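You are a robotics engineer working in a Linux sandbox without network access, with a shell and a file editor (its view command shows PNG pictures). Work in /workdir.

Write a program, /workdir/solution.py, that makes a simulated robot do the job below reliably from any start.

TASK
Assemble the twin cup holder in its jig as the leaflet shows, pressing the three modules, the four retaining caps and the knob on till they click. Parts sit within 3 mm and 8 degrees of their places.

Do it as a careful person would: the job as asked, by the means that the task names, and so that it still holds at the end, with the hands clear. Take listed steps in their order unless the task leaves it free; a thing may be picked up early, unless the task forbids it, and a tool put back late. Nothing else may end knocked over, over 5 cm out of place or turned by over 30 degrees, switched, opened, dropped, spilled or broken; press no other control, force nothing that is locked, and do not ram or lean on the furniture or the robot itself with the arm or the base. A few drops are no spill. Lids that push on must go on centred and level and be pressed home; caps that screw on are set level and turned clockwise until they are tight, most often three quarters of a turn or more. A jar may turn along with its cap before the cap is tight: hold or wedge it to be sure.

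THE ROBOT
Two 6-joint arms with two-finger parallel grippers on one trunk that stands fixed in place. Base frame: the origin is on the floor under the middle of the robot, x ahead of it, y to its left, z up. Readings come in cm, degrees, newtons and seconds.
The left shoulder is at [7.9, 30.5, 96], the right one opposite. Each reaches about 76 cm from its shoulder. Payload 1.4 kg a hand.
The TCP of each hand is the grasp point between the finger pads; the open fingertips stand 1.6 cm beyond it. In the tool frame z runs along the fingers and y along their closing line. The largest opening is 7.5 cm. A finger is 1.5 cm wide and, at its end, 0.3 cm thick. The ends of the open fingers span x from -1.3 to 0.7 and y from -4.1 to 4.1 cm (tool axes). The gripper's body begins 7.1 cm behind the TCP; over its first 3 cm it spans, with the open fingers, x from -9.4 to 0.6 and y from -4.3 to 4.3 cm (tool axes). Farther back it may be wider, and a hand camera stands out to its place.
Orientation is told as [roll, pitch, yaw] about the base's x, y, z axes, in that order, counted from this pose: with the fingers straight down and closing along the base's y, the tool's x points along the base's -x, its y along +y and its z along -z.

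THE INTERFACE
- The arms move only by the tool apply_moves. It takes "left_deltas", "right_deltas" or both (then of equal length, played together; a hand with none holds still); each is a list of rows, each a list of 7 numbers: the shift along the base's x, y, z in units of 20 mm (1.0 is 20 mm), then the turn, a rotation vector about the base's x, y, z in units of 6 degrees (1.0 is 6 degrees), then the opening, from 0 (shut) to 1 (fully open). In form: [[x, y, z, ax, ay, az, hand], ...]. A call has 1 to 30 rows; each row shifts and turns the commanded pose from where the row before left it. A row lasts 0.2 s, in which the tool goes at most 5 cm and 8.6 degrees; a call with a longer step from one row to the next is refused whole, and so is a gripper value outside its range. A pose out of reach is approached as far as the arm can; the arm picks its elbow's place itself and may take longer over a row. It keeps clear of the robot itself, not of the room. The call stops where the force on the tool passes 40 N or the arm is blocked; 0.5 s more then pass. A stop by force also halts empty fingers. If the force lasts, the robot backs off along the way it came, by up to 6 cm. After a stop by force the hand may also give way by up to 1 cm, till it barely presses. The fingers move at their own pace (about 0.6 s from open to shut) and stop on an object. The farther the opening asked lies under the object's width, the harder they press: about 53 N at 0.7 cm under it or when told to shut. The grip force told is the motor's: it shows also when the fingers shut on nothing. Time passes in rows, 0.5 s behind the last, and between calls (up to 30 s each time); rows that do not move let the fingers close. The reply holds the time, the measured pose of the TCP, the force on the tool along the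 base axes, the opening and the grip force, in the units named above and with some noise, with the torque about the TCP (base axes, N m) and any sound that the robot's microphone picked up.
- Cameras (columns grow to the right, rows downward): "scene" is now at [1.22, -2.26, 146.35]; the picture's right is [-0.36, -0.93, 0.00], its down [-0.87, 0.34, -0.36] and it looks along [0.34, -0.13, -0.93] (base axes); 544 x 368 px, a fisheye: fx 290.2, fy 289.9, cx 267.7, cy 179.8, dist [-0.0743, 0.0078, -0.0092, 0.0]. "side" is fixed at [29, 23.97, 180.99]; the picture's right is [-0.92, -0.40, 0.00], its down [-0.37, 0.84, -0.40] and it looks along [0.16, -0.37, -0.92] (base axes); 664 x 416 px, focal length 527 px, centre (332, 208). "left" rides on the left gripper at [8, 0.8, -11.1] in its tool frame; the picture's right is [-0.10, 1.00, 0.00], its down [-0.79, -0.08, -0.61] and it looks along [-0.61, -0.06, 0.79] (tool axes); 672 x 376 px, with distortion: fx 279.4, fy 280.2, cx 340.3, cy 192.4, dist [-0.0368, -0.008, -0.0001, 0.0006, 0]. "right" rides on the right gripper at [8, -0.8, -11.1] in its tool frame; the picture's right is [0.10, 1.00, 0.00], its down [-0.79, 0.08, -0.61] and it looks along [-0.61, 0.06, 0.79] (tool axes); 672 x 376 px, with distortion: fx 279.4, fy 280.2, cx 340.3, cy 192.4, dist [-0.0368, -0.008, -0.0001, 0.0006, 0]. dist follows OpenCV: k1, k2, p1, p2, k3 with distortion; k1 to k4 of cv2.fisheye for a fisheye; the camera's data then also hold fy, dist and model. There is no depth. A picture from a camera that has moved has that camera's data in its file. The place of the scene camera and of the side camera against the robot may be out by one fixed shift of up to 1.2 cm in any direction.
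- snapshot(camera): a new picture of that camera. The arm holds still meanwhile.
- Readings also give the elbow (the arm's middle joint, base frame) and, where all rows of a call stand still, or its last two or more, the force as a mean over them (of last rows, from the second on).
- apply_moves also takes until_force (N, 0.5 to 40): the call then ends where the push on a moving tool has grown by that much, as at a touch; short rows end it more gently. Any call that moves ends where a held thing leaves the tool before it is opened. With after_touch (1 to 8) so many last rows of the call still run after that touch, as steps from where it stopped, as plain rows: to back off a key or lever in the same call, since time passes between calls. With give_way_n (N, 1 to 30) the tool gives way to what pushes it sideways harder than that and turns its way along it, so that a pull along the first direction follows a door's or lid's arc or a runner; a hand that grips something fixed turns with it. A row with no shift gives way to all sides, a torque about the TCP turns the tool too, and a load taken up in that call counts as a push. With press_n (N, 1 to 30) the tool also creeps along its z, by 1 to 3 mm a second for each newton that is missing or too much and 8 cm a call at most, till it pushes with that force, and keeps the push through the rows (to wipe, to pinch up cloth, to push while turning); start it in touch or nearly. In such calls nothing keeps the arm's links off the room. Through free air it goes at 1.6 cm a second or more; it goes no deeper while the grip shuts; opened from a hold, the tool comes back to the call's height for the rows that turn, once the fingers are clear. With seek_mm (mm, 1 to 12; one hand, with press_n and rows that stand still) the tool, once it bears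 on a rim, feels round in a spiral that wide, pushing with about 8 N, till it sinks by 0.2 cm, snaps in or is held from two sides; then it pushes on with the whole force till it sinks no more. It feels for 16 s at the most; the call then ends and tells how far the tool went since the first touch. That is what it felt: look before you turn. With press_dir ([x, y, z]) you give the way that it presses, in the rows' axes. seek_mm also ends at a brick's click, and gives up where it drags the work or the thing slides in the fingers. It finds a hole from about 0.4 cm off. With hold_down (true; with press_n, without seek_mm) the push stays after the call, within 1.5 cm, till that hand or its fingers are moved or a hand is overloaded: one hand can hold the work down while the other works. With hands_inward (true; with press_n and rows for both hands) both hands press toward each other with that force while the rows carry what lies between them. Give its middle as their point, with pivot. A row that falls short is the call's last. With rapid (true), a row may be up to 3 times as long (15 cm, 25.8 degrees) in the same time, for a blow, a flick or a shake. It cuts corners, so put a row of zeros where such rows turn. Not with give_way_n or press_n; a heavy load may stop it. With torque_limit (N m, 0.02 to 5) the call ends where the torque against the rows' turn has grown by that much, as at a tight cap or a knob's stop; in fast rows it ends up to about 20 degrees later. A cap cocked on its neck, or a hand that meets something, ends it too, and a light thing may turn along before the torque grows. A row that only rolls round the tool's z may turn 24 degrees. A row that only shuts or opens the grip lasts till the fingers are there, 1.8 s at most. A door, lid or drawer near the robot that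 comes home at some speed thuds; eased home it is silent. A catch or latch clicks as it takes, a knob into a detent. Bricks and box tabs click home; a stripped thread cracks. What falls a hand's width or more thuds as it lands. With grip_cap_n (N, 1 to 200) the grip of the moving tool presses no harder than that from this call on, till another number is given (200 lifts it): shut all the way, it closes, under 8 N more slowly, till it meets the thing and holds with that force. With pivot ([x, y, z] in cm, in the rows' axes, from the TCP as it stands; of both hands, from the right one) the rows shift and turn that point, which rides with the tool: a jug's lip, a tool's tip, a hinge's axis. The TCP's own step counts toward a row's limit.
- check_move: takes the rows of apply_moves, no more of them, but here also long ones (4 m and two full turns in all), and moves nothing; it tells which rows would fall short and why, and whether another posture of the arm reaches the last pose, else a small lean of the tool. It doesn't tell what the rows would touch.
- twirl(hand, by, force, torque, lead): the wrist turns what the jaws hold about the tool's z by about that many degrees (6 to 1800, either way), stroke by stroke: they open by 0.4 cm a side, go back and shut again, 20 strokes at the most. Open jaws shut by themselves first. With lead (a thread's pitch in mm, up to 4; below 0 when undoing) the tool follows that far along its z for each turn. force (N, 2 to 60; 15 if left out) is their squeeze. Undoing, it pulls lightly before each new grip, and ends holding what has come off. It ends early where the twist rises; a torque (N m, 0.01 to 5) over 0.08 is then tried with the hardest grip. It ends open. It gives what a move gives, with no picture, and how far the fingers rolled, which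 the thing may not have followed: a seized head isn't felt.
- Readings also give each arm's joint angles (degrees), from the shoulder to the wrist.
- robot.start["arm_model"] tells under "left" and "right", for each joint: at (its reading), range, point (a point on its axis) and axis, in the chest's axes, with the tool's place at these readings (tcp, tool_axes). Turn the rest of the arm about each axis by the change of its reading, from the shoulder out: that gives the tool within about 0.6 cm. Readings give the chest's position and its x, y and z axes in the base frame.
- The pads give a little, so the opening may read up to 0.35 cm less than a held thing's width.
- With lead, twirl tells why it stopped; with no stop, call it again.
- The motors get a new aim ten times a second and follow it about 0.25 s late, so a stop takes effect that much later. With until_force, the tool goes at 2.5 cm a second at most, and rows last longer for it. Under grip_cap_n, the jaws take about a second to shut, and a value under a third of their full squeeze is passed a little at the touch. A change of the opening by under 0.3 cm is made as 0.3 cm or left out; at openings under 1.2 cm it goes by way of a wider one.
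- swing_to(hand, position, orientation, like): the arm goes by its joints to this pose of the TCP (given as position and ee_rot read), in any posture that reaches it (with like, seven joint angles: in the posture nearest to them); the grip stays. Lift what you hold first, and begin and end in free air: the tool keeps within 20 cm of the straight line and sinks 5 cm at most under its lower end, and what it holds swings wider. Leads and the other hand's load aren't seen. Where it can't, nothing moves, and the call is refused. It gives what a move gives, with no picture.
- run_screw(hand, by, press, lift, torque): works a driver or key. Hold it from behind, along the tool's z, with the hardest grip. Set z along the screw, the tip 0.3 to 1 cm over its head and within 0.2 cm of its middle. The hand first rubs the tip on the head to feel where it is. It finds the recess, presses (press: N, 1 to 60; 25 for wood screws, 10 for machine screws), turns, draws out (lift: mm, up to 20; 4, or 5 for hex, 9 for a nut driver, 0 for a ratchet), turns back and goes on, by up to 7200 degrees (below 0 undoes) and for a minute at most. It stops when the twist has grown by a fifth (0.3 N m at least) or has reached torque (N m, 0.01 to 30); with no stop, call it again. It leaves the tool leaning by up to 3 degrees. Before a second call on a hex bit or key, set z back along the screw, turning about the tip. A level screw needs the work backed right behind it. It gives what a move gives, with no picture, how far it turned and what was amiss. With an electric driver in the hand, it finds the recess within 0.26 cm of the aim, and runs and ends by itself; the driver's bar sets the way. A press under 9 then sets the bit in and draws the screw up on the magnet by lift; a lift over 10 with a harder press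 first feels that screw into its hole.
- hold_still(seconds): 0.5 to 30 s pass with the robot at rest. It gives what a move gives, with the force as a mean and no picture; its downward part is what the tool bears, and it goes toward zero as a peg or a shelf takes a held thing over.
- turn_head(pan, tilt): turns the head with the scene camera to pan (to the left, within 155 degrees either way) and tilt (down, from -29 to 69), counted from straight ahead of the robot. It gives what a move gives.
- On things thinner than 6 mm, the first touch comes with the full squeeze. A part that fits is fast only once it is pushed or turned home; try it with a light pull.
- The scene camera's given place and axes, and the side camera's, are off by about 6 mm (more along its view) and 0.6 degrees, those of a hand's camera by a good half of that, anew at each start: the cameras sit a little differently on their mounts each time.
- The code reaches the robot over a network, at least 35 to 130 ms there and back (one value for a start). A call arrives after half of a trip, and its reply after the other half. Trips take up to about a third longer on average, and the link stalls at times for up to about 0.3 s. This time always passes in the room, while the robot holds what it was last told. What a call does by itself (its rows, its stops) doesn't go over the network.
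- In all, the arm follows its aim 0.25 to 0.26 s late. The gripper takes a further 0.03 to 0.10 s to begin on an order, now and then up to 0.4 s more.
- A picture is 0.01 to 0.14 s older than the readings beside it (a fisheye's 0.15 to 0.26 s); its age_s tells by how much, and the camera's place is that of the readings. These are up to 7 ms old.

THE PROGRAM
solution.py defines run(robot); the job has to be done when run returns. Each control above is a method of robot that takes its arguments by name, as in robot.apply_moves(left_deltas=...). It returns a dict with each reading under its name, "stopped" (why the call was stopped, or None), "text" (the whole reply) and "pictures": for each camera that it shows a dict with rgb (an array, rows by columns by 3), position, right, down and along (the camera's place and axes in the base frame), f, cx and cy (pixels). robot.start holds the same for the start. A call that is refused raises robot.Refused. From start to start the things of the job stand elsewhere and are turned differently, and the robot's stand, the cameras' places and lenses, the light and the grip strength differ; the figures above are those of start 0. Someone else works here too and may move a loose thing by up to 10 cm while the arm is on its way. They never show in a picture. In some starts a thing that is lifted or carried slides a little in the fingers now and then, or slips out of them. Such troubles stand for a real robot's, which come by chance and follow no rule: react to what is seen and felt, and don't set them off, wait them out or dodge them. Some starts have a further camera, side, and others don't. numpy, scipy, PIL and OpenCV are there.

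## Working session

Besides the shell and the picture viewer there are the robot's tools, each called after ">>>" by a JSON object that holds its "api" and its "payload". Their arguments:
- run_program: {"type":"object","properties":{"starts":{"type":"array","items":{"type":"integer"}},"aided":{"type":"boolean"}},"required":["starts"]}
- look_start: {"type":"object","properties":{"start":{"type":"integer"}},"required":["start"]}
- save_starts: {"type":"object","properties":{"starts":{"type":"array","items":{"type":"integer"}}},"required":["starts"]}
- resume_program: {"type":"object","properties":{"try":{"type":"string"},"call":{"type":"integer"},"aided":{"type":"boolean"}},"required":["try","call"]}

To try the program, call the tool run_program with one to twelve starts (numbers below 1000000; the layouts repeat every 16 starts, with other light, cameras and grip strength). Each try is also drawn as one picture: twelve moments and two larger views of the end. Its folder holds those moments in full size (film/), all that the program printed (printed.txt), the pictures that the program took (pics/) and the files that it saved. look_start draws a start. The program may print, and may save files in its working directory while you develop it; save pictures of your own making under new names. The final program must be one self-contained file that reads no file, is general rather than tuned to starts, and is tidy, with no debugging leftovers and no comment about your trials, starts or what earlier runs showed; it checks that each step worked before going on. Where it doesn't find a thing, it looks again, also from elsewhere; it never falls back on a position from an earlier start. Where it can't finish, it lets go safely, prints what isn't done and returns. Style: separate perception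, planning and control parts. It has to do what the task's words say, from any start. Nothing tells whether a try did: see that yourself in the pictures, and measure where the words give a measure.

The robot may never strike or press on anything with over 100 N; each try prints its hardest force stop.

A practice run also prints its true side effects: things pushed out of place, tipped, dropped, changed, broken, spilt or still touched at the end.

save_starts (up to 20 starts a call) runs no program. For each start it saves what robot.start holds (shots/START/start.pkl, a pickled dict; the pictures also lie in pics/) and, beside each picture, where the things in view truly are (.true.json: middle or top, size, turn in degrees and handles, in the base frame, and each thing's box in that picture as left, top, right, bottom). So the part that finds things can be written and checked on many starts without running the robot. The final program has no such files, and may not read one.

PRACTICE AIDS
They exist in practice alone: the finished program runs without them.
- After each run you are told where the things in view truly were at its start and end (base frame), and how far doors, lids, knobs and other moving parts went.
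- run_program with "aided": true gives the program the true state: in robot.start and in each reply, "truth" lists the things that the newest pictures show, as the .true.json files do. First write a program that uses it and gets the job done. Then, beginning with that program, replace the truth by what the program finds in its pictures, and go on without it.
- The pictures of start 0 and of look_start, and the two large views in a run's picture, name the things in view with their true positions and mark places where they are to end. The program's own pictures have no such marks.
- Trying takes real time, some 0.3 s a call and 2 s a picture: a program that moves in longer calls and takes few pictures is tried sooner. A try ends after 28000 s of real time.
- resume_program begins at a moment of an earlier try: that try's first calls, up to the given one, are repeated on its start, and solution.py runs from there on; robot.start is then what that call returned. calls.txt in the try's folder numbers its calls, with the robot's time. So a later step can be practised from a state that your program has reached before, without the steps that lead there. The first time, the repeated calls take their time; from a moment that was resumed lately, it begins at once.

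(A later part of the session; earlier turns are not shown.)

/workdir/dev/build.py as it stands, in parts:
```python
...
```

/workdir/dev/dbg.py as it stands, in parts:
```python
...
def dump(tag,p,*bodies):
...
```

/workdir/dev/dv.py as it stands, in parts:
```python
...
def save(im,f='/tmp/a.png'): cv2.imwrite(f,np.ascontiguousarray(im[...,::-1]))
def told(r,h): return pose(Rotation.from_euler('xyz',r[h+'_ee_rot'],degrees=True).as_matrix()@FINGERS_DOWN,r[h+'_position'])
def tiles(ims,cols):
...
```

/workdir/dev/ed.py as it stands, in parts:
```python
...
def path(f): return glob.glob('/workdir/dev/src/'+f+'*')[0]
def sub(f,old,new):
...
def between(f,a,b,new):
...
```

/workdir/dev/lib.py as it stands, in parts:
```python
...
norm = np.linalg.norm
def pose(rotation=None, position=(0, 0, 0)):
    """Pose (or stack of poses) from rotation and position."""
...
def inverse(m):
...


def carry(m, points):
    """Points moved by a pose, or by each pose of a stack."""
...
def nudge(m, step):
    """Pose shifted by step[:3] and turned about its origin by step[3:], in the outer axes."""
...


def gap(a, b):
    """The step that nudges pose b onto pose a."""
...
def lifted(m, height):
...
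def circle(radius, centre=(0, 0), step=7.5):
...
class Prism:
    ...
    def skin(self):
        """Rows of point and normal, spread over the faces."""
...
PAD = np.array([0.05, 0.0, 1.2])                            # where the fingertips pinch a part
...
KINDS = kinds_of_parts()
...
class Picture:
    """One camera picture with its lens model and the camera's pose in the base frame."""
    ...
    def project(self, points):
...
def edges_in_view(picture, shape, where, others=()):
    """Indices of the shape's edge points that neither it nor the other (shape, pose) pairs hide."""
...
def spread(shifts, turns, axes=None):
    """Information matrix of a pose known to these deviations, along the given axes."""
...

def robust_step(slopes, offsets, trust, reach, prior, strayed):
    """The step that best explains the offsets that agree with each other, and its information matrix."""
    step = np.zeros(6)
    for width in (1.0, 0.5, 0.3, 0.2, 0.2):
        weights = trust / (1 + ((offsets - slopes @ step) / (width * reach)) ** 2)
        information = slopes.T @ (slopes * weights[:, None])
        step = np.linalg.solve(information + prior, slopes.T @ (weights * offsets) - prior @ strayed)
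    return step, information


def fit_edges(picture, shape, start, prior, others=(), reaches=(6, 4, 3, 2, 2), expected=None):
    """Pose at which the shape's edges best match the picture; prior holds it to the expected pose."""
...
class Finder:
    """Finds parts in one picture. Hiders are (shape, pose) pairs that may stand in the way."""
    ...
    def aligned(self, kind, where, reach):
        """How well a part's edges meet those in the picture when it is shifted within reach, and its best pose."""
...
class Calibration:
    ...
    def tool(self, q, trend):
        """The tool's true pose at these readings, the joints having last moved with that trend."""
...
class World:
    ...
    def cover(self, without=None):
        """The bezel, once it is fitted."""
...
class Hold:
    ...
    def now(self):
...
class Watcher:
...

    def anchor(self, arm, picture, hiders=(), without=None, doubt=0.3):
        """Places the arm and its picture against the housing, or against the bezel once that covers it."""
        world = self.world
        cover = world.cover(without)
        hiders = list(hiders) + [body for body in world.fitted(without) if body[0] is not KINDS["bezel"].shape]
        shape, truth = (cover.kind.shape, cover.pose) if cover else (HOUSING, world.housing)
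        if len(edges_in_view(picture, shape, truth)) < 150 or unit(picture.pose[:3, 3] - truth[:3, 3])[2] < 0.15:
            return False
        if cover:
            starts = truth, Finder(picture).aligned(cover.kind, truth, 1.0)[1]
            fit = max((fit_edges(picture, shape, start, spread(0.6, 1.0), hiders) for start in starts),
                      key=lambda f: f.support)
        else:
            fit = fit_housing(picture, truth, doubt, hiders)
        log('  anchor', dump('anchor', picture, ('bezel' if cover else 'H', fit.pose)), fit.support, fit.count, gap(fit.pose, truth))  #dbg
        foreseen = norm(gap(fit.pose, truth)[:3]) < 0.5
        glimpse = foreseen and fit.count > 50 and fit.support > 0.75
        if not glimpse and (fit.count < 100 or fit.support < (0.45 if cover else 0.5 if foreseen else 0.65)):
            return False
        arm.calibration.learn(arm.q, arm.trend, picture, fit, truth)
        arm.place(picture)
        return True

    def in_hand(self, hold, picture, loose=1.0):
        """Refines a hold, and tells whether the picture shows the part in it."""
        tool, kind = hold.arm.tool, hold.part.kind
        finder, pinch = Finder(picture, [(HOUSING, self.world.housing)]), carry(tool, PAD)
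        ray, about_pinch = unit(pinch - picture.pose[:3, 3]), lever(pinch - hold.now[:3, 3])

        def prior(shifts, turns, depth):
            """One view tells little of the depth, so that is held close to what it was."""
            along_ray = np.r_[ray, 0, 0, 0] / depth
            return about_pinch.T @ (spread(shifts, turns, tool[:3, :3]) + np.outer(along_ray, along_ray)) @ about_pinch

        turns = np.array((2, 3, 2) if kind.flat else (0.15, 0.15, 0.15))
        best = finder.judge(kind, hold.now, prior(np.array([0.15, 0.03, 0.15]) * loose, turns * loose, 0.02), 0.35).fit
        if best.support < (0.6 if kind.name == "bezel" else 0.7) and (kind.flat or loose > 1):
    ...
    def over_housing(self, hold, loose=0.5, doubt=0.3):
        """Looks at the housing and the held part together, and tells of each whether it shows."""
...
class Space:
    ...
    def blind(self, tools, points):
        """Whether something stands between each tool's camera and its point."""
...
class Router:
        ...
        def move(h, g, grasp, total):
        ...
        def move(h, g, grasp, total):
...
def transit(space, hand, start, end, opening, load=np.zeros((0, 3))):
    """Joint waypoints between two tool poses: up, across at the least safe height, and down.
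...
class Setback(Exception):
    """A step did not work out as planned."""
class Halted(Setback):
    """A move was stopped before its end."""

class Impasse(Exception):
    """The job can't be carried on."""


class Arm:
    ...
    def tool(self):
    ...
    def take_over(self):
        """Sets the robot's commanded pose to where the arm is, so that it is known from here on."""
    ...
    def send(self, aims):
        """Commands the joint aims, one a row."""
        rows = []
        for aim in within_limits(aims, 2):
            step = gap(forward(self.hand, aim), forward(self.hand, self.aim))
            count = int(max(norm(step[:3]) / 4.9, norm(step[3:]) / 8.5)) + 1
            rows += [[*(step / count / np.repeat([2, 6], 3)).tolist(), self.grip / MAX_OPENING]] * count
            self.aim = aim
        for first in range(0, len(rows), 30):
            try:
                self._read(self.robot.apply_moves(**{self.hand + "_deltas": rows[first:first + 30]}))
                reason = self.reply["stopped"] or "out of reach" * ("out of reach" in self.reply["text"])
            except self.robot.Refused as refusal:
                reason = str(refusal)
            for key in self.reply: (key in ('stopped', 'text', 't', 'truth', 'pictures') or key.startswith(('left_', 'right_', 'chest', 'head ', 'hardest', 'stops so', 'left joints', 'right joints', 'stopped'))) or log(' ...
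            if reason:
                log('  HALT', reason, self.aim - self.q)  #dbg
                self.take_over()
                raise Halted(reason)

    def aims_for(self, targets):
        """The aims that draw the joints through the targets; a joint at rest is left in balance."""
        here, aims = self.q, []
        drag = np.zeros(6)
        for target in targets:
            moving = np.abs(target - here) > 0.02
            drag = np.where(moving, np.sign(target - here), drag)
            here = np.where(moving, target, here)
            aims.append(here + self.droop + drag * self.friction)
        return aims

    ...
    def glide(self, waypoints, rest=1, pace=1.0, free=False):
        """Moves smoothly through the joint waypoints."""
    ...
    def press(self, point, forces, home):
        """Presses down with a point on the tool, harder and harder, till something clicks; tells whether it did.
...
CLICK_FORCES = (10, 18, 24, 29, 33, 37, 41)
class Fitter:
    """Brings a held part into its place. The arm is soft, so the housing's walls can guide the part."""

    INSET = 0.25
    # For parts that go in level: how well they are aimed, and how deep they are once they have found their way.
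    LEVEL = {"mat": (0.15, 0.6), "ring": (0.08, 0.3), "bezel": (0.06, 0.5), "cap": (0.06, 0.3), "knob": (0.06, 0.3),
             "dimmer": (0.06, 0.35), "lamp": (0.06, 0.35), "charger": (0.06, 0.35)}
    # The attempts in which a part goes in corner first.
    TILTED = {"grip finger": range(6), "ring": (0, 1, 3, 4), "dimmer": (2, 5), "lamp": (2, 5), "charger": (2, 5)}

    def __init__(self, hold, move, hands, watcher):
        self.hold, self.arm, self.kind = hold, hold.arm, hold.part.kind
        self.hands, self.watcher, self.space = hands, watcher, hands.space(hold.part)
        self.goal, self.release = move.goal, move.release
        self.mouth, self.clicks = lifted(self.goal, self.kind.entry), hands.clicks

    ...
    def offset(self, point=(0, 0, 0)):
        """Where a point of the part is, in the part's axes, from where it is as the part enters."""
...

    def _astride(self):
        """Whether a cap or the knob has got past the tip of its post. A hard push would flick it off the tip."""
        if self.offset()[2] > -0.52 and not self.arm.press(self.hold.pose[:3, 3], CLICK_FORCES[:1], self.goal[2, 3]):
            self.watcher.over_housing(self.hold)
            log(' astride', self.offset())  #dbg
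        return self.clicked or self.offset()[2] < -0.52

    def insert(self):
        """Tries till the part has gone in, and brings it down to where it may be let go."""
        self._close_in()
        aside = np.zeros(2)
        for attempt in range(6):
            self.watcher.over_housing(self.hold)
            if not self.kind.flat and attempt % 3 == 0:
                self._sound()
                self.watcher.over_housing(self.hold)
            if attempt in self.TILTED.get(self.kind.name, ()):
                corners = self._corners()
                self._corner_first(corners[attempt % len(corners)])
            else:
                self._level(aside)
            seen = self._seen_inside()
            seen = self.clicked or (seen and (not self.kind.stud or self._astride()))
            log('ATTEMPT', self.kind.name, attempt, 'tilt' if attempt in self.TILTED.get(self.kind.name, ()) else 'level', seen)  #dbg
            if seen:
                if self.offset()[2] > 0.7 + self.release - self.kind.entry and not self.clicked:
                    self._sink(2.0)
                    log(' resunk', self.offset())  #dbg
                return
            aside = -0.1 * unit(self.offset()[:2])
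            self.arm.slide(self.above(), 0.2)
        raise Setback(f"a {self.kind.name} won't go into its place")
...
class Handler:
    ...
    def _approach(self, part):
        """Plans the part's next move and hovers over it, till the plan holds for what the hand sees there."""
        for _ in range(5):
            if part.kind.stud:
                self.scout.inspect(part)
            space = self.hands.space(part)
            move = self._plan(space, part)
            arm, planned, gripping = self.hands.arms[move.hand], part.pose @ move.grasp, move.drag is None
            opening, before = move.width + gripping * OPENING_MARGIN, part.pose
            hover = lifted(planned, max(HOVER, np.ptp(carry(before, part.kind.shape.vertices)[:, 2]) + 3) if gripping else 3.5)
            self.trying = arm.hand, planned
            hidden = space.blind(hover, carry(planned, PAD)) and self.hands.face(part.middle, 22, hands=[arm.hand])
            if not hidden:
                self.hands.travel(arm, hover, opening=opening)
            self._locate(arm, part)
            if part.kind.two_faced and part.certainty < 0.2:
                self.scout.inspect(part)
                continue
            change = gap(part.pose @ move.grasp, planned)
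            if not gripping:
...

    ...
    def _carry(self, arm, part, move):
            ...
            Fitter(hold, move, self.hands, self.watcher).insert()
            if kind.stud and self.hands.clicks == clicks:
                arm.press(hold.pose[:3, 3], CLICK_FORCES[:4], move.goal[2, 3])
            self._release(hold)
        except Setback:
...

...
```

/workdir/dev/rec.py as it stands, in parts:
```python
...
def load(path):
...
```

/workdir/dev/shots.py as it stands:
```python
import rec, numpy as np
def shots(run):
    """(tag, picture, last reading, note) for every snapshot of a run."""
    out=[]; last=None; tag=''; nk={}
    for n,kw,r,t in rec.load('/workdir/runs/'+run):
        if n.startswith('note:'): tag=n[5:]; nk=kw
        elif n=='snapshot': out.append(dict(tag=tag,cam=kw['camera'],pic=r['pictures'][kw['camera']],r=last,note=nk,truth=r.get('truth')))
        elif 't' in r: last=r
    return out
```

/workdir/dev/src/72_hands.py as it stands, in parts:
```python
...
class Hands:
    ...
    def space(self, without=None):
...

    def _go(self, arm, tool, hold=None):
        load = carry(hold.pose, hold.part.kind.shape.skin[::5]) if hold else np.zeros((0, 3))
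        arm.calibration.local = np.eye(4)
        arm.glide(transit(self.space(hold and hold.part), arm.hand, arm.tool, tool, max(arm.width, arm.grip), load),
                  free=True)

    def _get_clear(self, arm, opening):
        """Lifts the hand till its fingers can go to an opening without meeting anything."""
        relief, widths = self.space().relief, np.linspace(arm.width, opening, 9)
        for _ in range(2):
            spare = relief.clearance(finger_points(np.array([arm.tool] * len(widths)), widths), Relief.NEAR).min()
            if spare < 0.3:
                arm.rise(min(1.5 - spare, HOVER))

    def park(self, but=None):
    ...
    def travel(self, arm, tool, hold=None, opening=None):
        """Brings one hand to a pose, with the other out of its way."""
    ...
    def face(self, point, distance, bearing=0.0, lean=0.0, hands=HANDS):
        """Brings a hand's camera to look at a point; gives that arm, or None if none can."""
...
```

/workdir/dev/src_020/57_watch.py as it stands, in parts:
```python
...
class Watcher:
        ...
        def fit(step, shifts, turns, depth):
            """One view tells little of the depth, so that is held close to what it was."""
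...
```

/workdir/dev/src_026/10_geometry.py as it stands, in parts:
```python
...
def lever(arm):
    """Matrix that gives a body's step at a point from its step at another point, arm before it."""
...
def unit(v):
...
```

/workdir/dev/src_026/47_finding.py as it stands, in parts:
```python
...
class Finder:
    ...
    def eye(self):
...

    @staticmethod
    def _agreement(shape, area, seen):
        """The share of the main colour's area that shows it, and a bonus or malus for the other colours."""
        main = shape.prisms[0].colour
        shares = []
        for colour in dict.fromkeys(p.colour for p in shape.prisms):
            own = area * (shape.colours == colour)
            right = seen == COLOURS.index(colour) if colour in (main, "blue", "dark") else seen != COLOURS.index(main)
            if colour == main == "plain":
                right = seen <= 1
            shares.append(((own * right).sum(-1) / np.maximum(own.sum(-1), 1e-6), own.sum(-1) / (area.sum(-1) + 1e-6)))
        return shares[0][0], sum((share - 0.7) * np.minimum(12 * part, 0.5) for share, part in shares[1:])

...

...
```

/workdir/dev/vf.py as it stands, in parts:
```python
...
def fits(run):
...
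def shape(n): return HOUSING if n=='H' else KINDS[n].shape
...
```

```bash
cd /workdir/dev; python build.py; cat > ev_cover.py <<'E'
from dv import *
import zlib
D=pickle.load(open('cover.pkl','rb'))
BZ=KINDS['bezel']
def setup(s):
    p=Picture(dict(s['data'],rgb=cv2.imdecode(s['png'],1)),s['tool']@s['camera'])
    p.covered=np.unpackbits(np.frombuffer(zlib.decompress(s['covered']),np.uint8))[:p.covered.size].reshape(p.covered.shape)
    hiders=[(KINDS[n].shape,w) for n,w in s['parts'] if n not in('bezel','mat')]
    if s['held']: hiders.append((KINDS[s['held'][0]].shape,p.pose@s['held'][1]))
    return p,hiders
def bezel(s): return [w for n,w in s['parts'] if n=='bezel'][0]
def current(s,p,hiders,prior=spread(0.6,1.0)):
    truth=bezel(s); starts=truth,Finder(p).aligned(BZ,truth,1.0)[1]
    return max((fit_edges(p,BZ.shape,st,prior,hiders) for st in starts),key=lambda f:f.support),truth
def evaluate(method,sel=None,show=True):
    rows=[]; t0=time.time()
    for k,s in enumerate(D):
        if not s['held'] or (sel and not sel(k,s)): continue
        p,hiders=setup(s); fit,truth=method(s,p,hiders)
        if fit.information is None: continue
        known=fit.information; left=np.linalg.solve(known+spread(.2,.2),known@gap(fit.pose,truth))
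        pad=carry(s['tool'],PAD); e=carry(truth@inverse(nudge(truth,left)),pad)-pad
        rows.append((k,s['run'],s['group'],e,gap(fit.pose,truth),fit.support,fit.count))
    E=np.array([r[3] for r in rows]); dev=np.zeros_like(E); keys=[(r[1],r[2]) for r in rows]
    for key in set(keys):
        m=np.array([x==key for x in keys]); dev[m]=E[m]-np.median(E[m],0)
    R=np.array([r[4][3:] for r in rows]); sup=np.array([r[5] for r in rows])
    P=lambda v:np.percentile(v,[50,90,97,99.5])
    if show: print(len(rows),f'{time.time()-t0:.0f}s','dev xy',P(norm(dev[:,:2],axis=1)),'z',P(np.abs(dev[:,2])),'| abs xy',P(norm(E[:,:2],axis=1)),'z',P(np.abs(E[:,2])),'| rot',P(norm(R,axis=1)),'sup',np.percentile(sup,[1,10,50]),'mean',E.mean(0),flush=True)
    return rows,dev
E
cat > /tmp/t.py <<'E'
from ev_cover import *
rows,dev=evaluate(current)
pickle.dump((rows,dev),open('/tmp/cur.pkl','wb'))
for i in np.argsort(-norm(dev,axis=1))[:14]: print(rows[i][0],rows[i][1],D[rows[i][0]]['idx'],D[rows[i][0]]['held'][0],dev[i],rows[i][4],round(rows[i][5],2),rows[i][6])
evaluate(lambda s,p,h:current(s,p,h,spread(.3,.05)))
E
python - < /tmp/t.py
```

```text
879 69s dev xy [0.05 0.13 0.23 0.36] z [0.03 0.1  0.17 0.31] | abs xy [0.12 0.21 0.26 0.41] z [0.06 0.16 0.23 0.37] | rot [0.59 1.21 1.67 2.42] sup [0.52 0.59 0.71] mean [-0.01  0.04 -0.04]
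849 027_start95 283 cap [-0.58 -0.12 -0.56] [ 0.45 -0.12  0.15 -2.52  2.01  1.54] 0.75 290
61 022_start37 283 cap [ 0.23  0.13 -0.59] [-0.15 -0.1   0.57 -0.   -0.56  0.59] 0.63 196
383 025_start65 269 cap [-0.43 -0.04 -0.4 ] [ 0.27 -0.06  0.27 -0.67  2.28  0.18] 0.64 409
326 022_start47 267 cap [-0.41  0.07 -0.4 ] [ 0.34 -0.21  0.06 -1.61  2.54  0.55] 0.78 299
592 025_start79 288 cap [ 0.39  0.16 -0.25] [-0.42 -0.16  0.33 -0.33 -0.37 -0.09] 0.63 195
1008 027_start98 361 knob [ 0.35  0.14 -0.27] [-0.26 -0.26  0.41 -1.19  0.26 -1.98] 0.54 481
844 027_start95 273 cap [-0.27  0.08 -0.31] [ 0.25 -0.26  0.03 -1.6   1.37  0.88] 0.74 386
325 022_start47 265 cap [-0.25  0.01 -0.3 ] [ 0.2  -0.17 -0.03 -1.37  2.31  0.44] 0.7 353
55 022_start37 271 cap [-0.17 -0.18  0.23] [ 0.26  0.21 -0.22 -0.14 -0.01  0.56] 0.74 159
230 022_start44 325 cap [-0.2   0.25 -0.08] [ 0.16 -0.25  0.16  0.27  0.18 -0.15] 0.74 587
257 022_start45 294 cap [-0.23 -0.12  0.2 ] [ 0.21  0.04 -0.22  0.56  0.94  0.3 ] 0.7 185
591 025_start79 286 cap [-0.15 -0.21  0.2 ] [ 0.17  0.22 -0.16 -0.14 -0.05  0.1 ] 0.75 159
122 022_start40 310 cap [ 0.2   0.17 -0.19] [-0.26 -0.22  0.28  0.21  0.49  0.16] 0.72 189
698 027_start214 320 cap [-0.23 -0.12  0.17] [ 0.22  0.03 -0.15 -0.11  0.21  0.1 ] 0.73 182
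879 69s dev xy [0.04 0.12 0.22 0.31] z [0.03 0.09 0.17 0.26] | abs xy [0.12 0.2  0.25 0.35] z [0.07 0.16 0.22 0.29] | rot [0.05 0.16 0.21 0.27] sup [0.45 0.53 0.67] mean [ 0.01  0.05 -0.03]
```

```bash
cd /workdir/dev; cat > /tmp/t.py <<'E'
from ev_cover import *
ims=[]
for k in (849,61,592,1008):
    s=D[k]; p,h=setup(s); im=cv2.resize(gam(p.rgb,.55),None,fx=1.4,fy=1.4,interpolation=cv2.INTER_CUBIC)
    for u in p.project(carry(bezel(s),BZ.shape.points[edges_in_view(p,BZ.shape,bezel(s),h)][::2])): cv2.circle(im,(int((u[0]+.5)*1.4*8-4),int((u[1]+.5)*1.4*8-4)),6,(255,0,255),-1,cv2.LINE_AA,3)
    ims.append(im)
save(tiles(ims,2))
E
python - < /tmp/t.py
```

```text
(no output)
```

View /tmp/a.png

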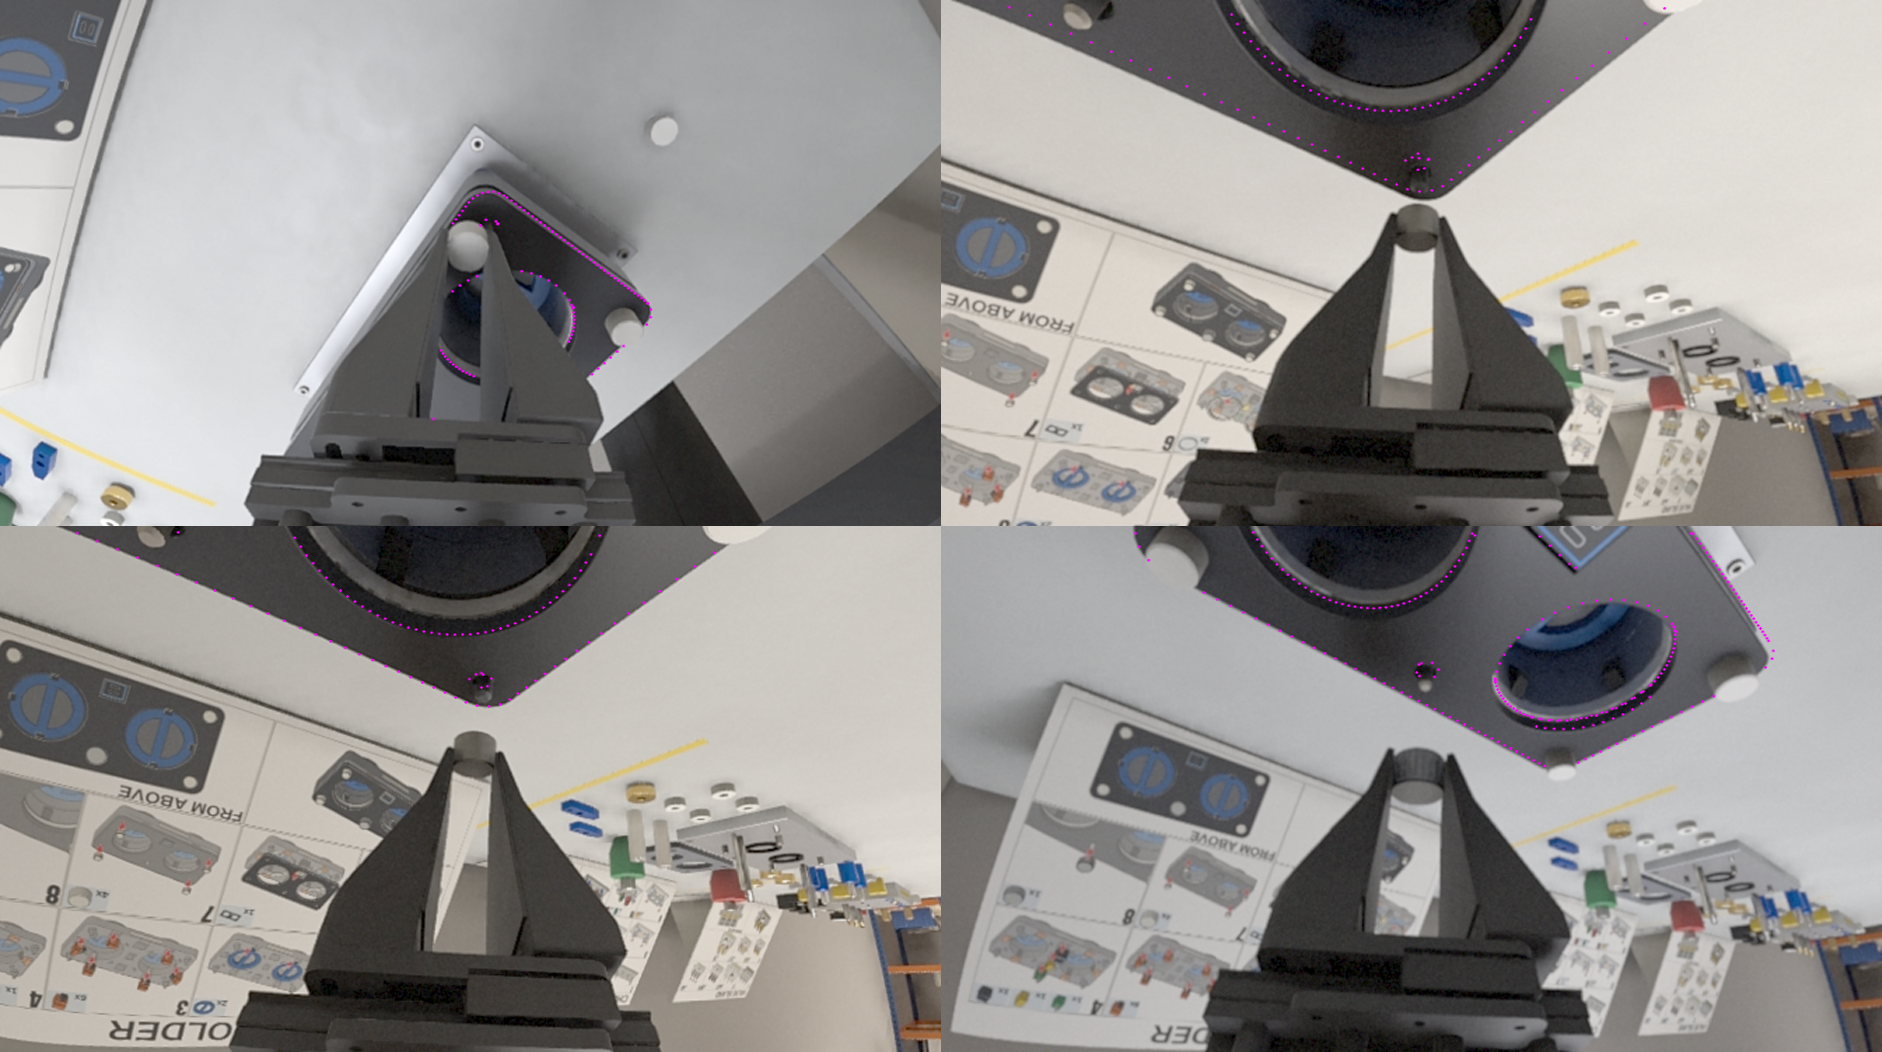

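```bash
cd /workdir/dev; cat > /tmp/t.py <<'E'
from ev_cover import *
out={}
def tight(s,p,h,shifts,turns,depth):
    truth=bezel(s); pad=carry(s['tool'],PAD); ray=np.r_[unit(pad-p.pose[:3,3]),0,0,0]/depth; L=lever(pad-truth[:3,3])
    return current(s,p,h,L.T@(spread(shifts,turns)+np.outer(ray,ray))@L)
for name,m in dict(cur=current,rot=lambda s,p,h:tight(s,p,h,.5,.04,9),both=lambda s,p,h:tight(s,p,h,.5,.04,.02),both2=lambda s,p,h:tight(s,p,h,.5,.1,.04)).items():
    F={}
    def keep(s,p,h):
        F[id(s)]=m(s,p,h); return F[id(s)]
    print(name,end=' '); evaluate(keep); out[name]=[F.get(id(s)) for s in D]
pickle.dump(out,open('/tmp/fits.pkl','wb'))
E
python - < /tmp/t.py; sed -n 1,102p src/10_geometry.py | grep -n "def lever" -A8
```

```text
cur 879 62s dev xy [0.05 0.13 0.23 0.36] z [0.03 0.1  0.17 0.31] | abs xy [0.12 0.21 0.26 0.41] z [0.06 0.16 0.23 0.37] | rot [0.59 1.21 1.67 2.42] sup [0.52 0.59 0.71] mean [-0.01  0.04 -0.04]
rot 879 66s dev xy [0.04 0.12 0.22 0.32] z [0.03 0.09 0.17 0.27] | abs xy [0.13 0.21 0.25 0.36] z [0.07 0.16 0.22 0.31] | rot [0.04 0.11 0.14 0.18] sup [0.43 0.52 0.67] mean [ 0.01  0.05 -0.03]
both 879 68s dev xy [0.04 0.11 0.17 0.25] z [0.02 0.06 0.09 0.13] | abs xy [0.11 0.2  0.24 0.33] z [0.04 0.1  0.14 0.2 ] | rot [0.04 0.12 0.14 0.19] sup [0.43 0.52 0.65] mean [ 0.    0.04 -0.02]
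both2 879 68s dev xy [0.04 0.11 0.18 0.26] z [0.02 0.07 0.1  0.15] | abs xy [0.12 0.19 0.24 0.33] z [0.05 0.13 0.16 0.22] | rot [0.18 0.38 0.49 0.71] sup [0.49 0.56 0.69] mean [ 0.    0.04 -0.02]
83:def lever(arm):
84-    """Matrix that gives a body's step at a point from its step at another point, arm before it."""
85-    out = np.eye(6)
86-    out[:3, 3:] = np.cross(np.eye(3), arm).T * DEG
87-    return out
88-
89-
90-def lifted(m, height):
91-    return shift(z=height) @ m
```

```bash
cd /workdir/dev; cat > /tmp/t.py <<'E'
from ev_cover import *
import re
F=pickle.load(open('/tmp/fits.pkl','rb')); by={(s['run'],s['idx']):k for k,s in enumerate(D)}
cases=[]
for run in sorted({s['run'] for s in D}):
    L=[l for l in open(f'/workdir/runs/{run}/out.txt') if 'trim' not in l]; last=rest=None
    for i,l in enumerate(L):
        w=l.split()
        if len(w)<2: continue
        if w[1]=='anchor': last=by.get((run,int(w[2][1:])))
        if w[1]=='plan': rest=None
        if w[1]=='resting': rest=last
        if w[1]=='ATTEMPT' and w[2] in('cap','knob') and w[-1]=='True' and rest is not None and last is not None:
            if any('snap' in x for x in L[i:i+5]) and D[last]['held'] and D[rest]['held'] and 'seen' in L[i-1]: cases.append((rest,last,w[2]))
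print(len(cases))
def cam(k,name,ud,ur,lp=.2):
    s=D[k]; p=s['tool']@s['camera']
    if name is None: return p
    fit,truth=F[name][k]; pad=carry(s['tool'],PAD); ray=np.r_[unit(pad-p[:3,3]),0,0,0]*ud; L=lever(truth[:3,3]-pad)
    var=np.linalg.inv(fit.information+spread(50,100))+L@(np.outer(ray,ray)+np.diag([0,0,0,ur,ur,ur])**2)@L.T
    known=np.linalg.inv(var); left=np.linalg.solve(known+spread(lp,.2),known@gap(fit.pose,truth))
    return truth@inverse(nudge(truth,left))@p
def score(*a):
    out=[]
    for r,l,kind in cases:
        c=cam(r,*a); ray=c[:3,:3]@unit(D[r]['held'][1][:3,3]); d=(81.6-c[2,3])/ray[2]
        c=cam(l,*a); pt=carry(inverse(D[l]['H']),c[:3,3]+d*c[:3,:3]@unit(D[l]['held'][1][:3,3]))
        o=min((pt-w[:3,3] for w in KINDS[kind].places),key=norm); out.append(o)
    o=np.array(out); P=lambda v:np.percentile(v,[50,80,95,100]); m=np.median(o,0)
    print(a,'xy',P(norm(o[:,:2],axis=1)),'z',P(np.abs(o[:,2]-m[2])),'med',m,'rms',np.sqrt((o[:,:2]**2).sum(1).mean()).round(3),o[:,2].std().round(3))
score(None,0,0)
for n in F:
    for ud,ur in((0,0),(.15,0),(.3,0),(.3,1),(0,1)): score(n,ud,ur)
E
python - < /tmp/t.py
```

```text
115
(None, 0, 0) xy [0.1  0.16 0.22 0.46] z [0.05 0.1  0.18 0.57] med [-0.   -0.02  0.2 ] rms 0.133 0.11
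('cur', 0, 0) xy [0.07 0.11 0.14 0.18] z [0.04 0.1  0.19 0.45] med [-0.02  0.01  0.14] rms 0.085 0.101
('cur', 0.15, 0) xy [0.07 0.11 0.14 0.22] z [0.04 0.08 0.16 0.49] med [-0.03  0.01  0.14] rms 0.084 0.098
('cur', 0.3, 0) xy [0.07 0.1  0.14 0.25] z [0.03 0.08 0.15 0.54] med [-0.03  0.01  0.14] rms 0.086 0.1
('cur', 0.3, 1) xy [0.07 0.11 0.16 0.29] z [0.03 0.09 0.17 0.57] med [-0.03  0.01  0.15] rms 0.09 0.102
('cur', 0, 1) xy [0.08 0.11 0.16 0.25] z [0.05 0.13 0.24 0.5 ] med [-0.02  0.01  0.13] rms 0.092 0.119
('rot', 0, 0) xy [0.08 0.11 0.16 0.36] z [0.04 0.11 0.18 0.62] med [-0.02  0.03  0.15] rms 0.097 0.106
('rot', 0.15, 0) xy [0.08 0.11 0.16 0.36] z [0.03 0.08 0.18 0.62] med [-0.02  0.02  0.15] rms 0.097 0.102
('rot', 0.3, 0) xy [0.08 0.11 0.16 0.36] z [0.04 0.07 0.16 0.62] med [-0.02  0.03  0.16] rms 0.098 0.102
('rot', 0.3, 1) xy [0.08 0.11 0.16 0.36] z [0.04 0.07 0.16 0.62] med [-0.02  0.03  0.16] rms 0.098 0.102
('rot', 0, 1) xy [0.08 0.11 0.16 0.36] z [0.04 0.11 0.18 0.62] med [-0.02  0.03  0.15] rms 0.097 0.106
('both', 0, 0) xy [0.07 0.1  0.15 0.37] z [0.04 0.08 0.14 0.62] med [-0.02  0.01  0.16] rms 0.091 0.105
('both', 0.15, 0) xy [0.07 0.1  0.15 0.37] z [0.04 0.07 0.14 0.61] med [-0.03  0.01  0.17] rms 0.094 0.104
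('both', 0.3, 0) xy [0.07 0.11 0.15 0.37] z [0.04 0.08 0.15 0.62] med [-0.03  0.02  0.16] rms 0.097 0.105
('both', 0.3, 1) xy [0.07 0.11 0.15 0.37] z [0.04 0.08 0.15 0.61] med [-0.03  0.02  0.16] rms 0.097 0.104
('both', 0, 1) xy [0.07 0.1  0.15 0.37] z [0.04 0.08 0.14 0.62] med [-0.02  0.01  0.16] rms 0.091 0.105
('both2', 0, 0) xy [0.07 0.1  0.14 0.34] z [0.04 0.08 0.16 0.63] med [-0.02  0.02  0.15] rms 0.086 0.106
('both2', 0.15, 0) xy [0.07 0.1  0.14 0.34] z [0.04 0.08 0.16 0.64] med [-0.02  0.01  0.15] rms 0.088 0.104
('both2', 0.3, 0) xy [0.07 0.1  0.14 0.34] z [0.04 0.08 0.16 0.64] med [-0.02  0.01  0.16] rms 0.091 0.105
('both2', 0.3, 1) xy [0.07 0.1  0.14 0.33] z [0.04 0.08 0.16 0.63] med [-0.02  0.01  0.16] rms 0.091 0.105
('both2', 0, 1) xy [0.07 0.1  0.14 0.33] z [0.04 0.08 0.16 0.64] med [-0.02  0.02  0.15] rms 0.085 0.106
```

```bash
cd /workdir/runs; python - <<'E'
import glob,collections
C=collections.Counter(); odd=[]
for d in sorted(glob.glob('02[2457]_*')):
    kind=None; seq=[]
    for l in open(d+'/out.txt'):
        w=l.split()
        if len(w)<2: continue
        if w[1]=='plan': kind=w[2]
        if w[1]=='press' and kind in('cap','knob'): seq.append((int(w[2]),float(w[3]),int(l.split(']')[1].split()[0]))); t=w[0]
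        elif w[1] not in('TEXT','HALT') and seq:
            C[kind if w[1]!='plan' else '?',seq[-1][0],seq[-1][2],w[1]]+=1
            if not seq[-1][2] or seq[-1][0]>18: odd.append((d,t,kind,[(a,b) for a,b,c in seq],seq[-1][2]))
            seq=[]
for k in sorted(C): print(k,C[k])
for o in odd: print(*o)
E
```

```text
('cap', 10, 0, 'anchor') 1
('cap', 10, 1, 'ATTEMPT') 1
('cap', 10, 1, 'DONE') 97
('cap', 18, 0, 'DONE') 1
('cap', 18, 0, 'anchor') 1
('cap', 18, 1, 'DONE') 8
('cap', 24, 0, 'anchor') 2
('cap', 24, 0, 'placed') 1
('knob', 10, 1, 'DONE') 1
('knob', 18, 1, 'DONE') 25
022_start43 1540 cap [(10, 2.09), (18, 1.8)] 0
022_start47 1239 cap [(10, 2.18), (18, 2.13), (24, 0.33)] 0
024_start52 500 cap [(10, 2.13)] 0
024_start52 527 cap [(10, 1.65), (18, 0.17), (24, -0.58)] 0
024_start52 570 cap [(10, 0.26), (18, -0.62)] 0
027_start95 1303 cap [(10, 1.85), (18, 1.89), (24, 0.06)] 0
```

```bash
cd /workdir/dev; cat > /tmp/e.py <<'E'
from ed import *
sub('40','''def robust_step(''','''def spread_in_view(shifts, turns, depth, eye, focus, origin, axes=None):
    """Like spread, but about a focus rather than the pose's origin, and with a deviation in depth from an eye."""
    along_ray, about_focus = np.r_[unit(focus - eye), 0, 0, 0] / depth, lever(focus - origin)
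    return about_focus.T @ (spread(shifts, turns, axes) + np.outer(along_ray, along_ray)) @ about_focus


def robust_step(''')
between('57','''        if cover:
            starts''','''        else:
            fit = fit_housing''','''        if cover:
            fit = self._fit_cover(picture, cover, carry(arm.tool, PAD), hiders)
''')
sub('57','''    def anchor(self''','''    @staticmethod
    def _fit_cover(picture, cover, focus, hiders):
        """The bezel's parallel edges are easily mixed up, so its turn and depth are held close if that will do."""
        starts = cover.pose, Finder(picture).aligned(cover.kind, cover.pose, 1.0)[1]
        for prior in spread_in_view(0.5, 0.1, 0.04, picture.pose[:3, 3], focus, cover.pose[:3, 3]), spread(0.6, 1.0):
            fit = max((fit_edges(picture, cover.kind.shape, start, prior, hiders) for start in starts),
                      key=lambda f: f.support)
            if fit.support > 0.47:
                break
        return fit

    def anchor(self''')
sub('57','''        ray, about_pinch = unit(pinch - picture.pose[:3, 3]), lever(pinch - hold.now[:3, 3])
''','''        ray = unit(pinch - finder.eye)
''')
sub('57','''            along_ray = np.r_[ray, 0, 0, 0] / depth
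            return about_pinch.T @ (spread(shifts, turns, tool[:3, :3]) + np.outer(along_ray, along_ray)) @ about_pinch
''','''            return spread_in_view(shifts, turns, depth, finder.eye, pinch, hold.now[:3, 3], tool[:3, :3])
''')
between('80','    def _astride(self)','    def insert(self)','''    def _snapped_on(self):
        """Presses a cap or the knob on. Only once it is past its post's tip does it get a push that could flick it."""
        point, home = self.hold.pose[:3, 3], self.goal[2, 3]
        if self.offset()[2] > self.ASTRIDE and not self.arm.press(point, CLICK_FORCES[:1], home):
            self.watcher.over_housing(self.hold)
            log(' astride', self.offset())  #dbg
        if self.clicked or self.offset()[2] > self.ASTRIDE:
            return self.clicked
        self.presses += 1
        return self.arm.press(point, CLICK_FORCES[:self.presses + 1], home) or self.presses == 3

''')
sub('80','self._astride()','self._snapped_on()')
sub('80','''    INSET = 0.25
''','''    INSET = 0.25        # how far within a pocket's walls a part's corner is dipped
    ASTRIDE = -0.52     # below this offset a cap or the knob is past the tip of its post
''')
sub('80','self.mouth, self.clicks = lifted(self.goal, self.kind.entry), hands.clicks','self.mouth, self.clicks, self.presses = lifted(self.goal, self.kind.entry), hands.clicks, 0')
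sub('85','''            if kind.stud and self.hands.clicks == clicks:
                arm.press(hold.pose[:3, 3], CLICK_FORCES[:4], move.goal[2, 3])
''','')
sub('85','''            hidden = space.blind(hover, carry(planned, PAD)) and self.hands.face(part.middle, 22, hands=[arm.hand])
            if not hidden:
                self.hands.travel(arm, hover, opening=opening)
''','''            hidden = space.blind(hover, carry(planned, PAD))
            if not hidden:
                self.hands.travel(arm, hover, opening=opening)
            elif not self.hands.face(part.middle, 22, hands=[arm.hand]):
                raise Setback(f"a {part.kind.name} is hidden from the {arm.hand} hand")
''')
sub('70','''class Impasse(''','''class Overreach(Halted):
    """A move led past the end of the arm's reach."""


class Impasse(''')
between('70','''                reason = self.reply["stopped"] or''','''    def aims_for''','''                halt = Halted(self.reply["stopped"]) if self.reply["stopped"] else None
                if not halt and "out of reach" in self.reply["text"]:
                    halt = Overreach("a pose is out of reach")
            except self.robot.Refused as refusal:
                halt = Halted(str(refusal))
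            for key in self.reply: (key in ('stopped', 'text', 't', 'truth', 'pictures') or key.startswith(('left_', 'right_', 'chest', 'head ', 'hardest', 'stops so', 'left joints', 'right joints', 'stopped'))) or log('  TEXT', key, self.reply[key])  #dbg
            if halt:
                log('  HALT', halt, self.aim - self.q)  #dbg
                self.take_over()
                raise halt

''')
between('72','    def _go(self','    def _get_clear','''    def _go(self, arm, tool, hold=None):
        """Moves a hand through free air, slowly if it holds a part."""
        load = carry(hold.pose, hold.part.kind.shape.skin[::5]) if hold else np.zeros((0, 3))
        space, arm.calibration.local = self.space(hold and hold.part), np.eye(4)

        def cross():
            way = transit(space, arm.hand, arm.tool, tool, max(arm.width, arm.grip), load)
            arm.glide(way, pace=0.65 if hold else 1.0, free=True)
        try:
            cross()
        except Overreach:       # a stretched arm may just graze the end of its reach on the way
            cross()

''')
E
python - < /tmp/e.py; grep -n "self.eye" src/47_finding.py | head -3; cat plan_test.py; python - <<'E'
import glob,re,sys
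sys.path.insert(0,'/workdir/dev')
from dv import *
# where were parts set down in run 027?
P=[]
for d in sorted(glob.glob('/workdir/runs/027_*')):
    T=[float(l.split()[0]) for l in open(d+'/out.txt') if l.split()[1:2]==['set']]
    for l in open(d+'/calls.txt'): pass
    for n,kw,r,t in rec.load(d):
        if 't' in r and n=='apply_moves' and T and abs(r['t']-T[0])<.51:
            h='left' if 'left_deltas' in kw else 'right'; P.append(carry(told(r,h),PAD)[:2]); T.pop(0)
P=np.array(P); print(len(P)); print(np.histogram(P[:,0],bins=np.arange(32,62,2)))
print(np.histogram2d(P[:,0],P[:,1],bins=[np.arange(32,62,3),np.arange(-50,31,8)])[0].astype(int))
E
```

```text
68:        toward = self.eye - points
91:                if segment_gap(there[:3, 3], self.eye, where[:3, 3]) < other.radius + shape.radius + 1]
98:            area[facing[other.hides(carry(into @ where, shape.skin[facing]), carry(into, self.eye))]] = 0
from dv import *
lay=pickle.load(open('lay.pkl','rb')); rng=np.random.default_rng(0)
def cals():
    out={}
    for h in HANDS:
        c=Calibration(h,Fit(camera_mount(h),1,1,np.eye(6))); c.values[9:15]=rng.normal(0,1,6)*[1,.6,.5,2.5,2,2]; out[h]=c
    return out
def world_of(st):
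    H,P=lay[st]; H=H.copy(); H[2,3]=HOUSING_TOP; w=World(H)
    for k,c,yaw,size in P:
        K=KINDS[kind_of(k)]; w.parts.append(Part(K,K.lying(1 if K.module else 0,yaw,c)))
    return w
if __name__=='__main__':
  for st in map(int,sys.argv[1:]):
    w=world_of(st); C=cals(); t0=time.time(); line=[]
    for K in KINDS.values():
        while w.loose(K):
            p=min(w.loose(K),key=lambda p:norm(p.middle-w.housing[:3,3])); txt=''
            for n in range(6):
                m=plan_move(Space(w,C,p),w,p)
                if m.cost>=NEVER or n==5: txt+=f' FAIL({p.pose[0,3]:.0f},{p.pose[1,3]:.0f})'; p.place=w.free_places(K)[0]; p.pose=w.housing@K.places[p.place]; break
                txt+=f' {"D"*(m.drag is not None)}{m.hand[0].upper()}{lean_of(p.pose@m.grasp):.0f}>{lean_of(m.goal@m.grasp):.0f}'+(f'[{m.cost:.0f}]' if n==0 else '')
                p.pose=m.goal
                if m.place is not None: p.place=m.place; txt+=f'^{m.release}' if m.release else ''; break
                p.pose=settled(K,m.goal)
            if txt.count('>')>1+K.module or 'FAIL' in txt or m.cost>10: line.append(K.name[:4]+txt)
    print(st,f'{time.time()-t0:.0f}s',' |'.join(line),flush=True)
122
(array([ 0,  8, 77, 24,  3,  4,  2,  1,  1,  0,  0,  0,  0,  0]), array([32, 34, 36, 38, 40, 42, 44, 46, 48, 50, 52, 54, 56, 58, 60]))
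[[ 0  0  0  0  0  0  1  0  0  0]
 [ 0  1  0  1  2 12 66  2  0  0]
 [ 0  0  0  0  2  2 19  3  0  0]
 [ 0  1  0  0  0  0  3  1  0  0]
 [ 0  1  0  0  0  0  0  2  0  0]
 [ 0  0  1  0  0  0  0  0  0  0]
 [ 0  0  0  0  0  0  0  0  0  0]
 [ 0  0  0  0  0  0  0  0  0  0]
 [ 0  0  0  0  0  0  0  0  0  0]]
```

```bash
cd /workdir/dev; python build.py; sed -i "s/txt+=f' {\"D\"\*(m.drag is not None)}/XS.append(m.goal[0,3]) if m.place is None and m.drag is None else None; TOT[0]+=1; TOT[1]+=m.cost*(n==0); txt+=f' {\"D\"*(m.drag is not None)}/; s/^def cals/XS=[]; TOT=[0,0]\ndef cals/" plan_test.py; echo "  print('moves',TOT,'x of stops',np.histogram(XS,bins=[30,36,38,40,42,45,70])[0])" >> plan_test.py; (python - 0 1 2 3 4 5 6 7 < plan_test.py > /tmp/p0.txt &
python - 8 9 10 11 12 13 14 15 < plan_test.py > /tmp/p1.txt; wait); cut -c1-330 /tmp/p0.txt /tmp/p1.txt
```

```text
0 8s mat L0>0[10] R10>10^1.0 |grip L15>15[8] R10>10^1.0 |grip DL68>68[35] L45>45 R10>10^1.0 |grip L5>5[9] R20>20^1.0 |grip L55>50[15] R20>20^1.0 |grip L40>40[12] R25>25^1.0 |lamp R0>0[16] L50>35 R15>15^1.0 |ring L35>35[8] R15>15 |beze R12>12[13]
1 10s mat L10>10[9] R10>10^1.0 |grip DL60>60[49] L50>50 R15>15^1.0 |grip L0>0[9] L20>20^1.0 |grip L35>35[12]^1.0 |grip L50>50[13] R20>20^1.0 |dimm R20>20[18] L50>35 R20>20^1.0 |lamp DR0>0[45] R10>10 R50>35 R15>15^1.0 |ring L45>45[9] R10>10 |beze R19>19[15]
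2 9s mat L0>0[9] R10>10^1.0 |grip L20>20[8] R10>10^1.0 |grip L0>0[10] R20>20^1.0 |grip L45>40[19] R30>30^1.0 |dimm R20>20[17] L50>35 R20>20^1.0 |lamp R40>40[20] R50>35 R15>15^1.0 |char R20>20[16] R50>35 R10>10^0.5 |ring R40>40[8] R15>15 |ring L0>0[9] R15>15 |beze DR45>45[29] R35>35
3 13s mat L0>0[10] R10>10^1.0 |grip L35>35[9] R10>10^1.0 |grip L20>20[11] R10>10^1.0 |grip L10>10[10] R10>10^1.0 |grip L30>30[11] |grip L55>55[15] R20>20^1.0 |grip L10>10[13] R25>25^1.0 |dimm DR50>50[30] R20>20 R50>35 R15>15^1.0 |lamp DR58>58[31] R40>40 L50>35 R15>15^1.0 |ring L50>50[9] R15>15 |beze DR52>52[30] L50>50 R20>20 |kn
4 7s grip L5>5[9] R10>10^1.0 |grip L50>50[11] R10>10^1.0 |grip L55>55[16] R20>20^1.0 |grip L5>5[18] L35>35^1.0 |dimm R25>25[32] L50>35 R25>25^1.0 |lamp R0>0[17] L50>35 R15>15^1.0 |ring L50>50[11] R15>15 |beze R40>40[16] R15>15
5 11s mat R0>0[8] R15>15^1.0 |mat DL72>72[50] L50>50 R10>10^1.0 |grip L20>20[9] R10>10^1.0 |grip L55>55[15] R10>10^1.0 |grip L10>10[12] R25>25^1.0 |dimm R5>5[17] L50>35 R15>15^1.0 |lamp R15>15[17] L50>35 R15>15^1.0 |char R10>10[15] L50>35 R10>10^0.5 |ring L45>45[9] R15>15 |ring R45>45[9] R15>15 |beze DR38>38[23] R45>45 R15>15
6 7s mat L15>15[10] R10>10^1.0 |grip L55>55[13] R10>10^1.0 |grip L0>0[10] R10>10^1.0 |grip DL72>72[38] L50>50 R20>20^1.0 |grip L20>20[14] R25>25^1.0 |dimm R5>5[17] L50>35 R15>15^1.0 |ring L40>40[8] R15>15 |ring R40>40[9] R15>15 |beze R6>6[13]
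7 10s mat L30>30[8] R15>15^1.0 |mat L0>0[9] R10>10^1.0 |grip L25>25[10] R10>10^1.0 |grip L15>15[12] R20>20 |grip DL60>60[32] L55>55 R20>20^1.0 |grip L0>0[13] R25>25^1.0 |dimm R0>0[16] L50>35 R20>20^1.0 |char R0>0[15] L50>35 R10>10^0.5 |ring L50>50[9] R15>15 |beze DR38>38[23] R45>45 R15>15
moves [236, np.float64(1488.4880249288083)] x of stops [ 7 48 32  5  1  3]
8 11s mat L35>35[8] R15>15^1.0 |grip L0>0[10] R10>10^1.0 |grip L15>15[10] R20>20 |grip L25>25[11] R20>20^1.0 |grip L15>15[13] R25>25^1.0 |lamp DR75>75[36] DR50>50 R25>25 L50>35 R15>15^1.0 |char R0>0[15] L50>35 R10>10^0.5 |ring R45>45[9] R15>15 |ring L50>50[10] R15>15 |beze R19>19[14]
9 9s mat L0>0[11] R10>10^1.0 |grip L5>5[10] R10>10^1.0 |grip L55>55[15] R20>20^1.0 |grip DL50>50[30] L25>25 R25>25^1.0 |lamp R15>15[16] L50>35 R10>10^1.0 |char R25>25[15] R50>35 R10>10^0.5 |ring R45>45[9] R15>15 |beze R13>13[14] |cap R50>50[10] R15>15
10 7s grip L15>15[10] R10>10^1.0 |grip L50>50[14] R10>10^1.0 |grip L0>0[11] R20>20^1.0 |dimm R20>20[17] L50>35 R15>15^1.0 |ring R50>50[10] R15>15 |ring R50>50[9] R15>15 |beze R13>13[15] |cap R50>50[10] R10>10
11 9s mat L15>15[8] R15>15^1.0 |grip L55>55[15] R20>20 |grip L25>25[14] R25>25^1.0 |dimm R5>5[17] L50>35 R20>20^1.0 |lamp R0>0[16] L50>35 R15>15^1.0 |char R0>0[15] L50>35 R10>10^0.5 |ring L50>50[9] R15>15 |ring R40>40[9] R15>15 |beze DR38>38[23] R45>45 R15>15
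12 12s grip L40>40[8] R10>10^1.0 |grip L0>0[9] R10>10^1.0 |grip L25>25[11] R10>10^1.0 |grip L15>15[11] R20>20^1.0 |grip L0>0[12] R25>25^1.0 |dimm R40>40[31] R50>35 R20>20^1.0 |lamp R0>0[16] L50>35 R15>15^1.0 |char DR75>75[39] R45>45 R50>35 R10>10^0.5 |ring L50>50[9] R15>15 |beze R13>13[14] |cap R50>50[9] R15>15
13 8s mat L0>0[10] R10>10^1.0 |grip DL58>58[32] L45>45 R20>20^1.0 |grip L0>0[13] R25>25^1.0 |dimm R20>20[18] L50>35 R20>20^1.0 |lamp R45>45[20] R50>35 R15>15^1.0 |ring L25>25[8] R15>15 |beze R30>30[16]
14 9s mat L25>25[11] R10>10^1.0 |grip L0>0[8] R10>10^1.0 |grip L5>5[11] R20>20^1.0 |grip L50>50[16] R30>30^1.0 |dimm DR68>68[36] R45>45 L50>35 R20>20^1.0 |char R20>20[14] L50>35 R10>10^0.5 |ring L50>50[10] R15>15 |beze R50>50[17] R20>20
15 9s mat L10>10[8] R15>15^1.0 |mat L0>0[10] R10>10^1.0 |grip L45>45[12] R10>10^1.0 |grip L10>10[12] R25>25^1.0 |dimm R40>40[18] L50>35 R15>15^1.0 |lamp DR68>68[37] R45>45 R50>35 R15>15^1.0 |ring L40>40[8] R15>15 |beze R13>13[14]
moves [224, np.float64(1290.9149465089458)] x of stops [ 4 49 29  2  0  4]
```

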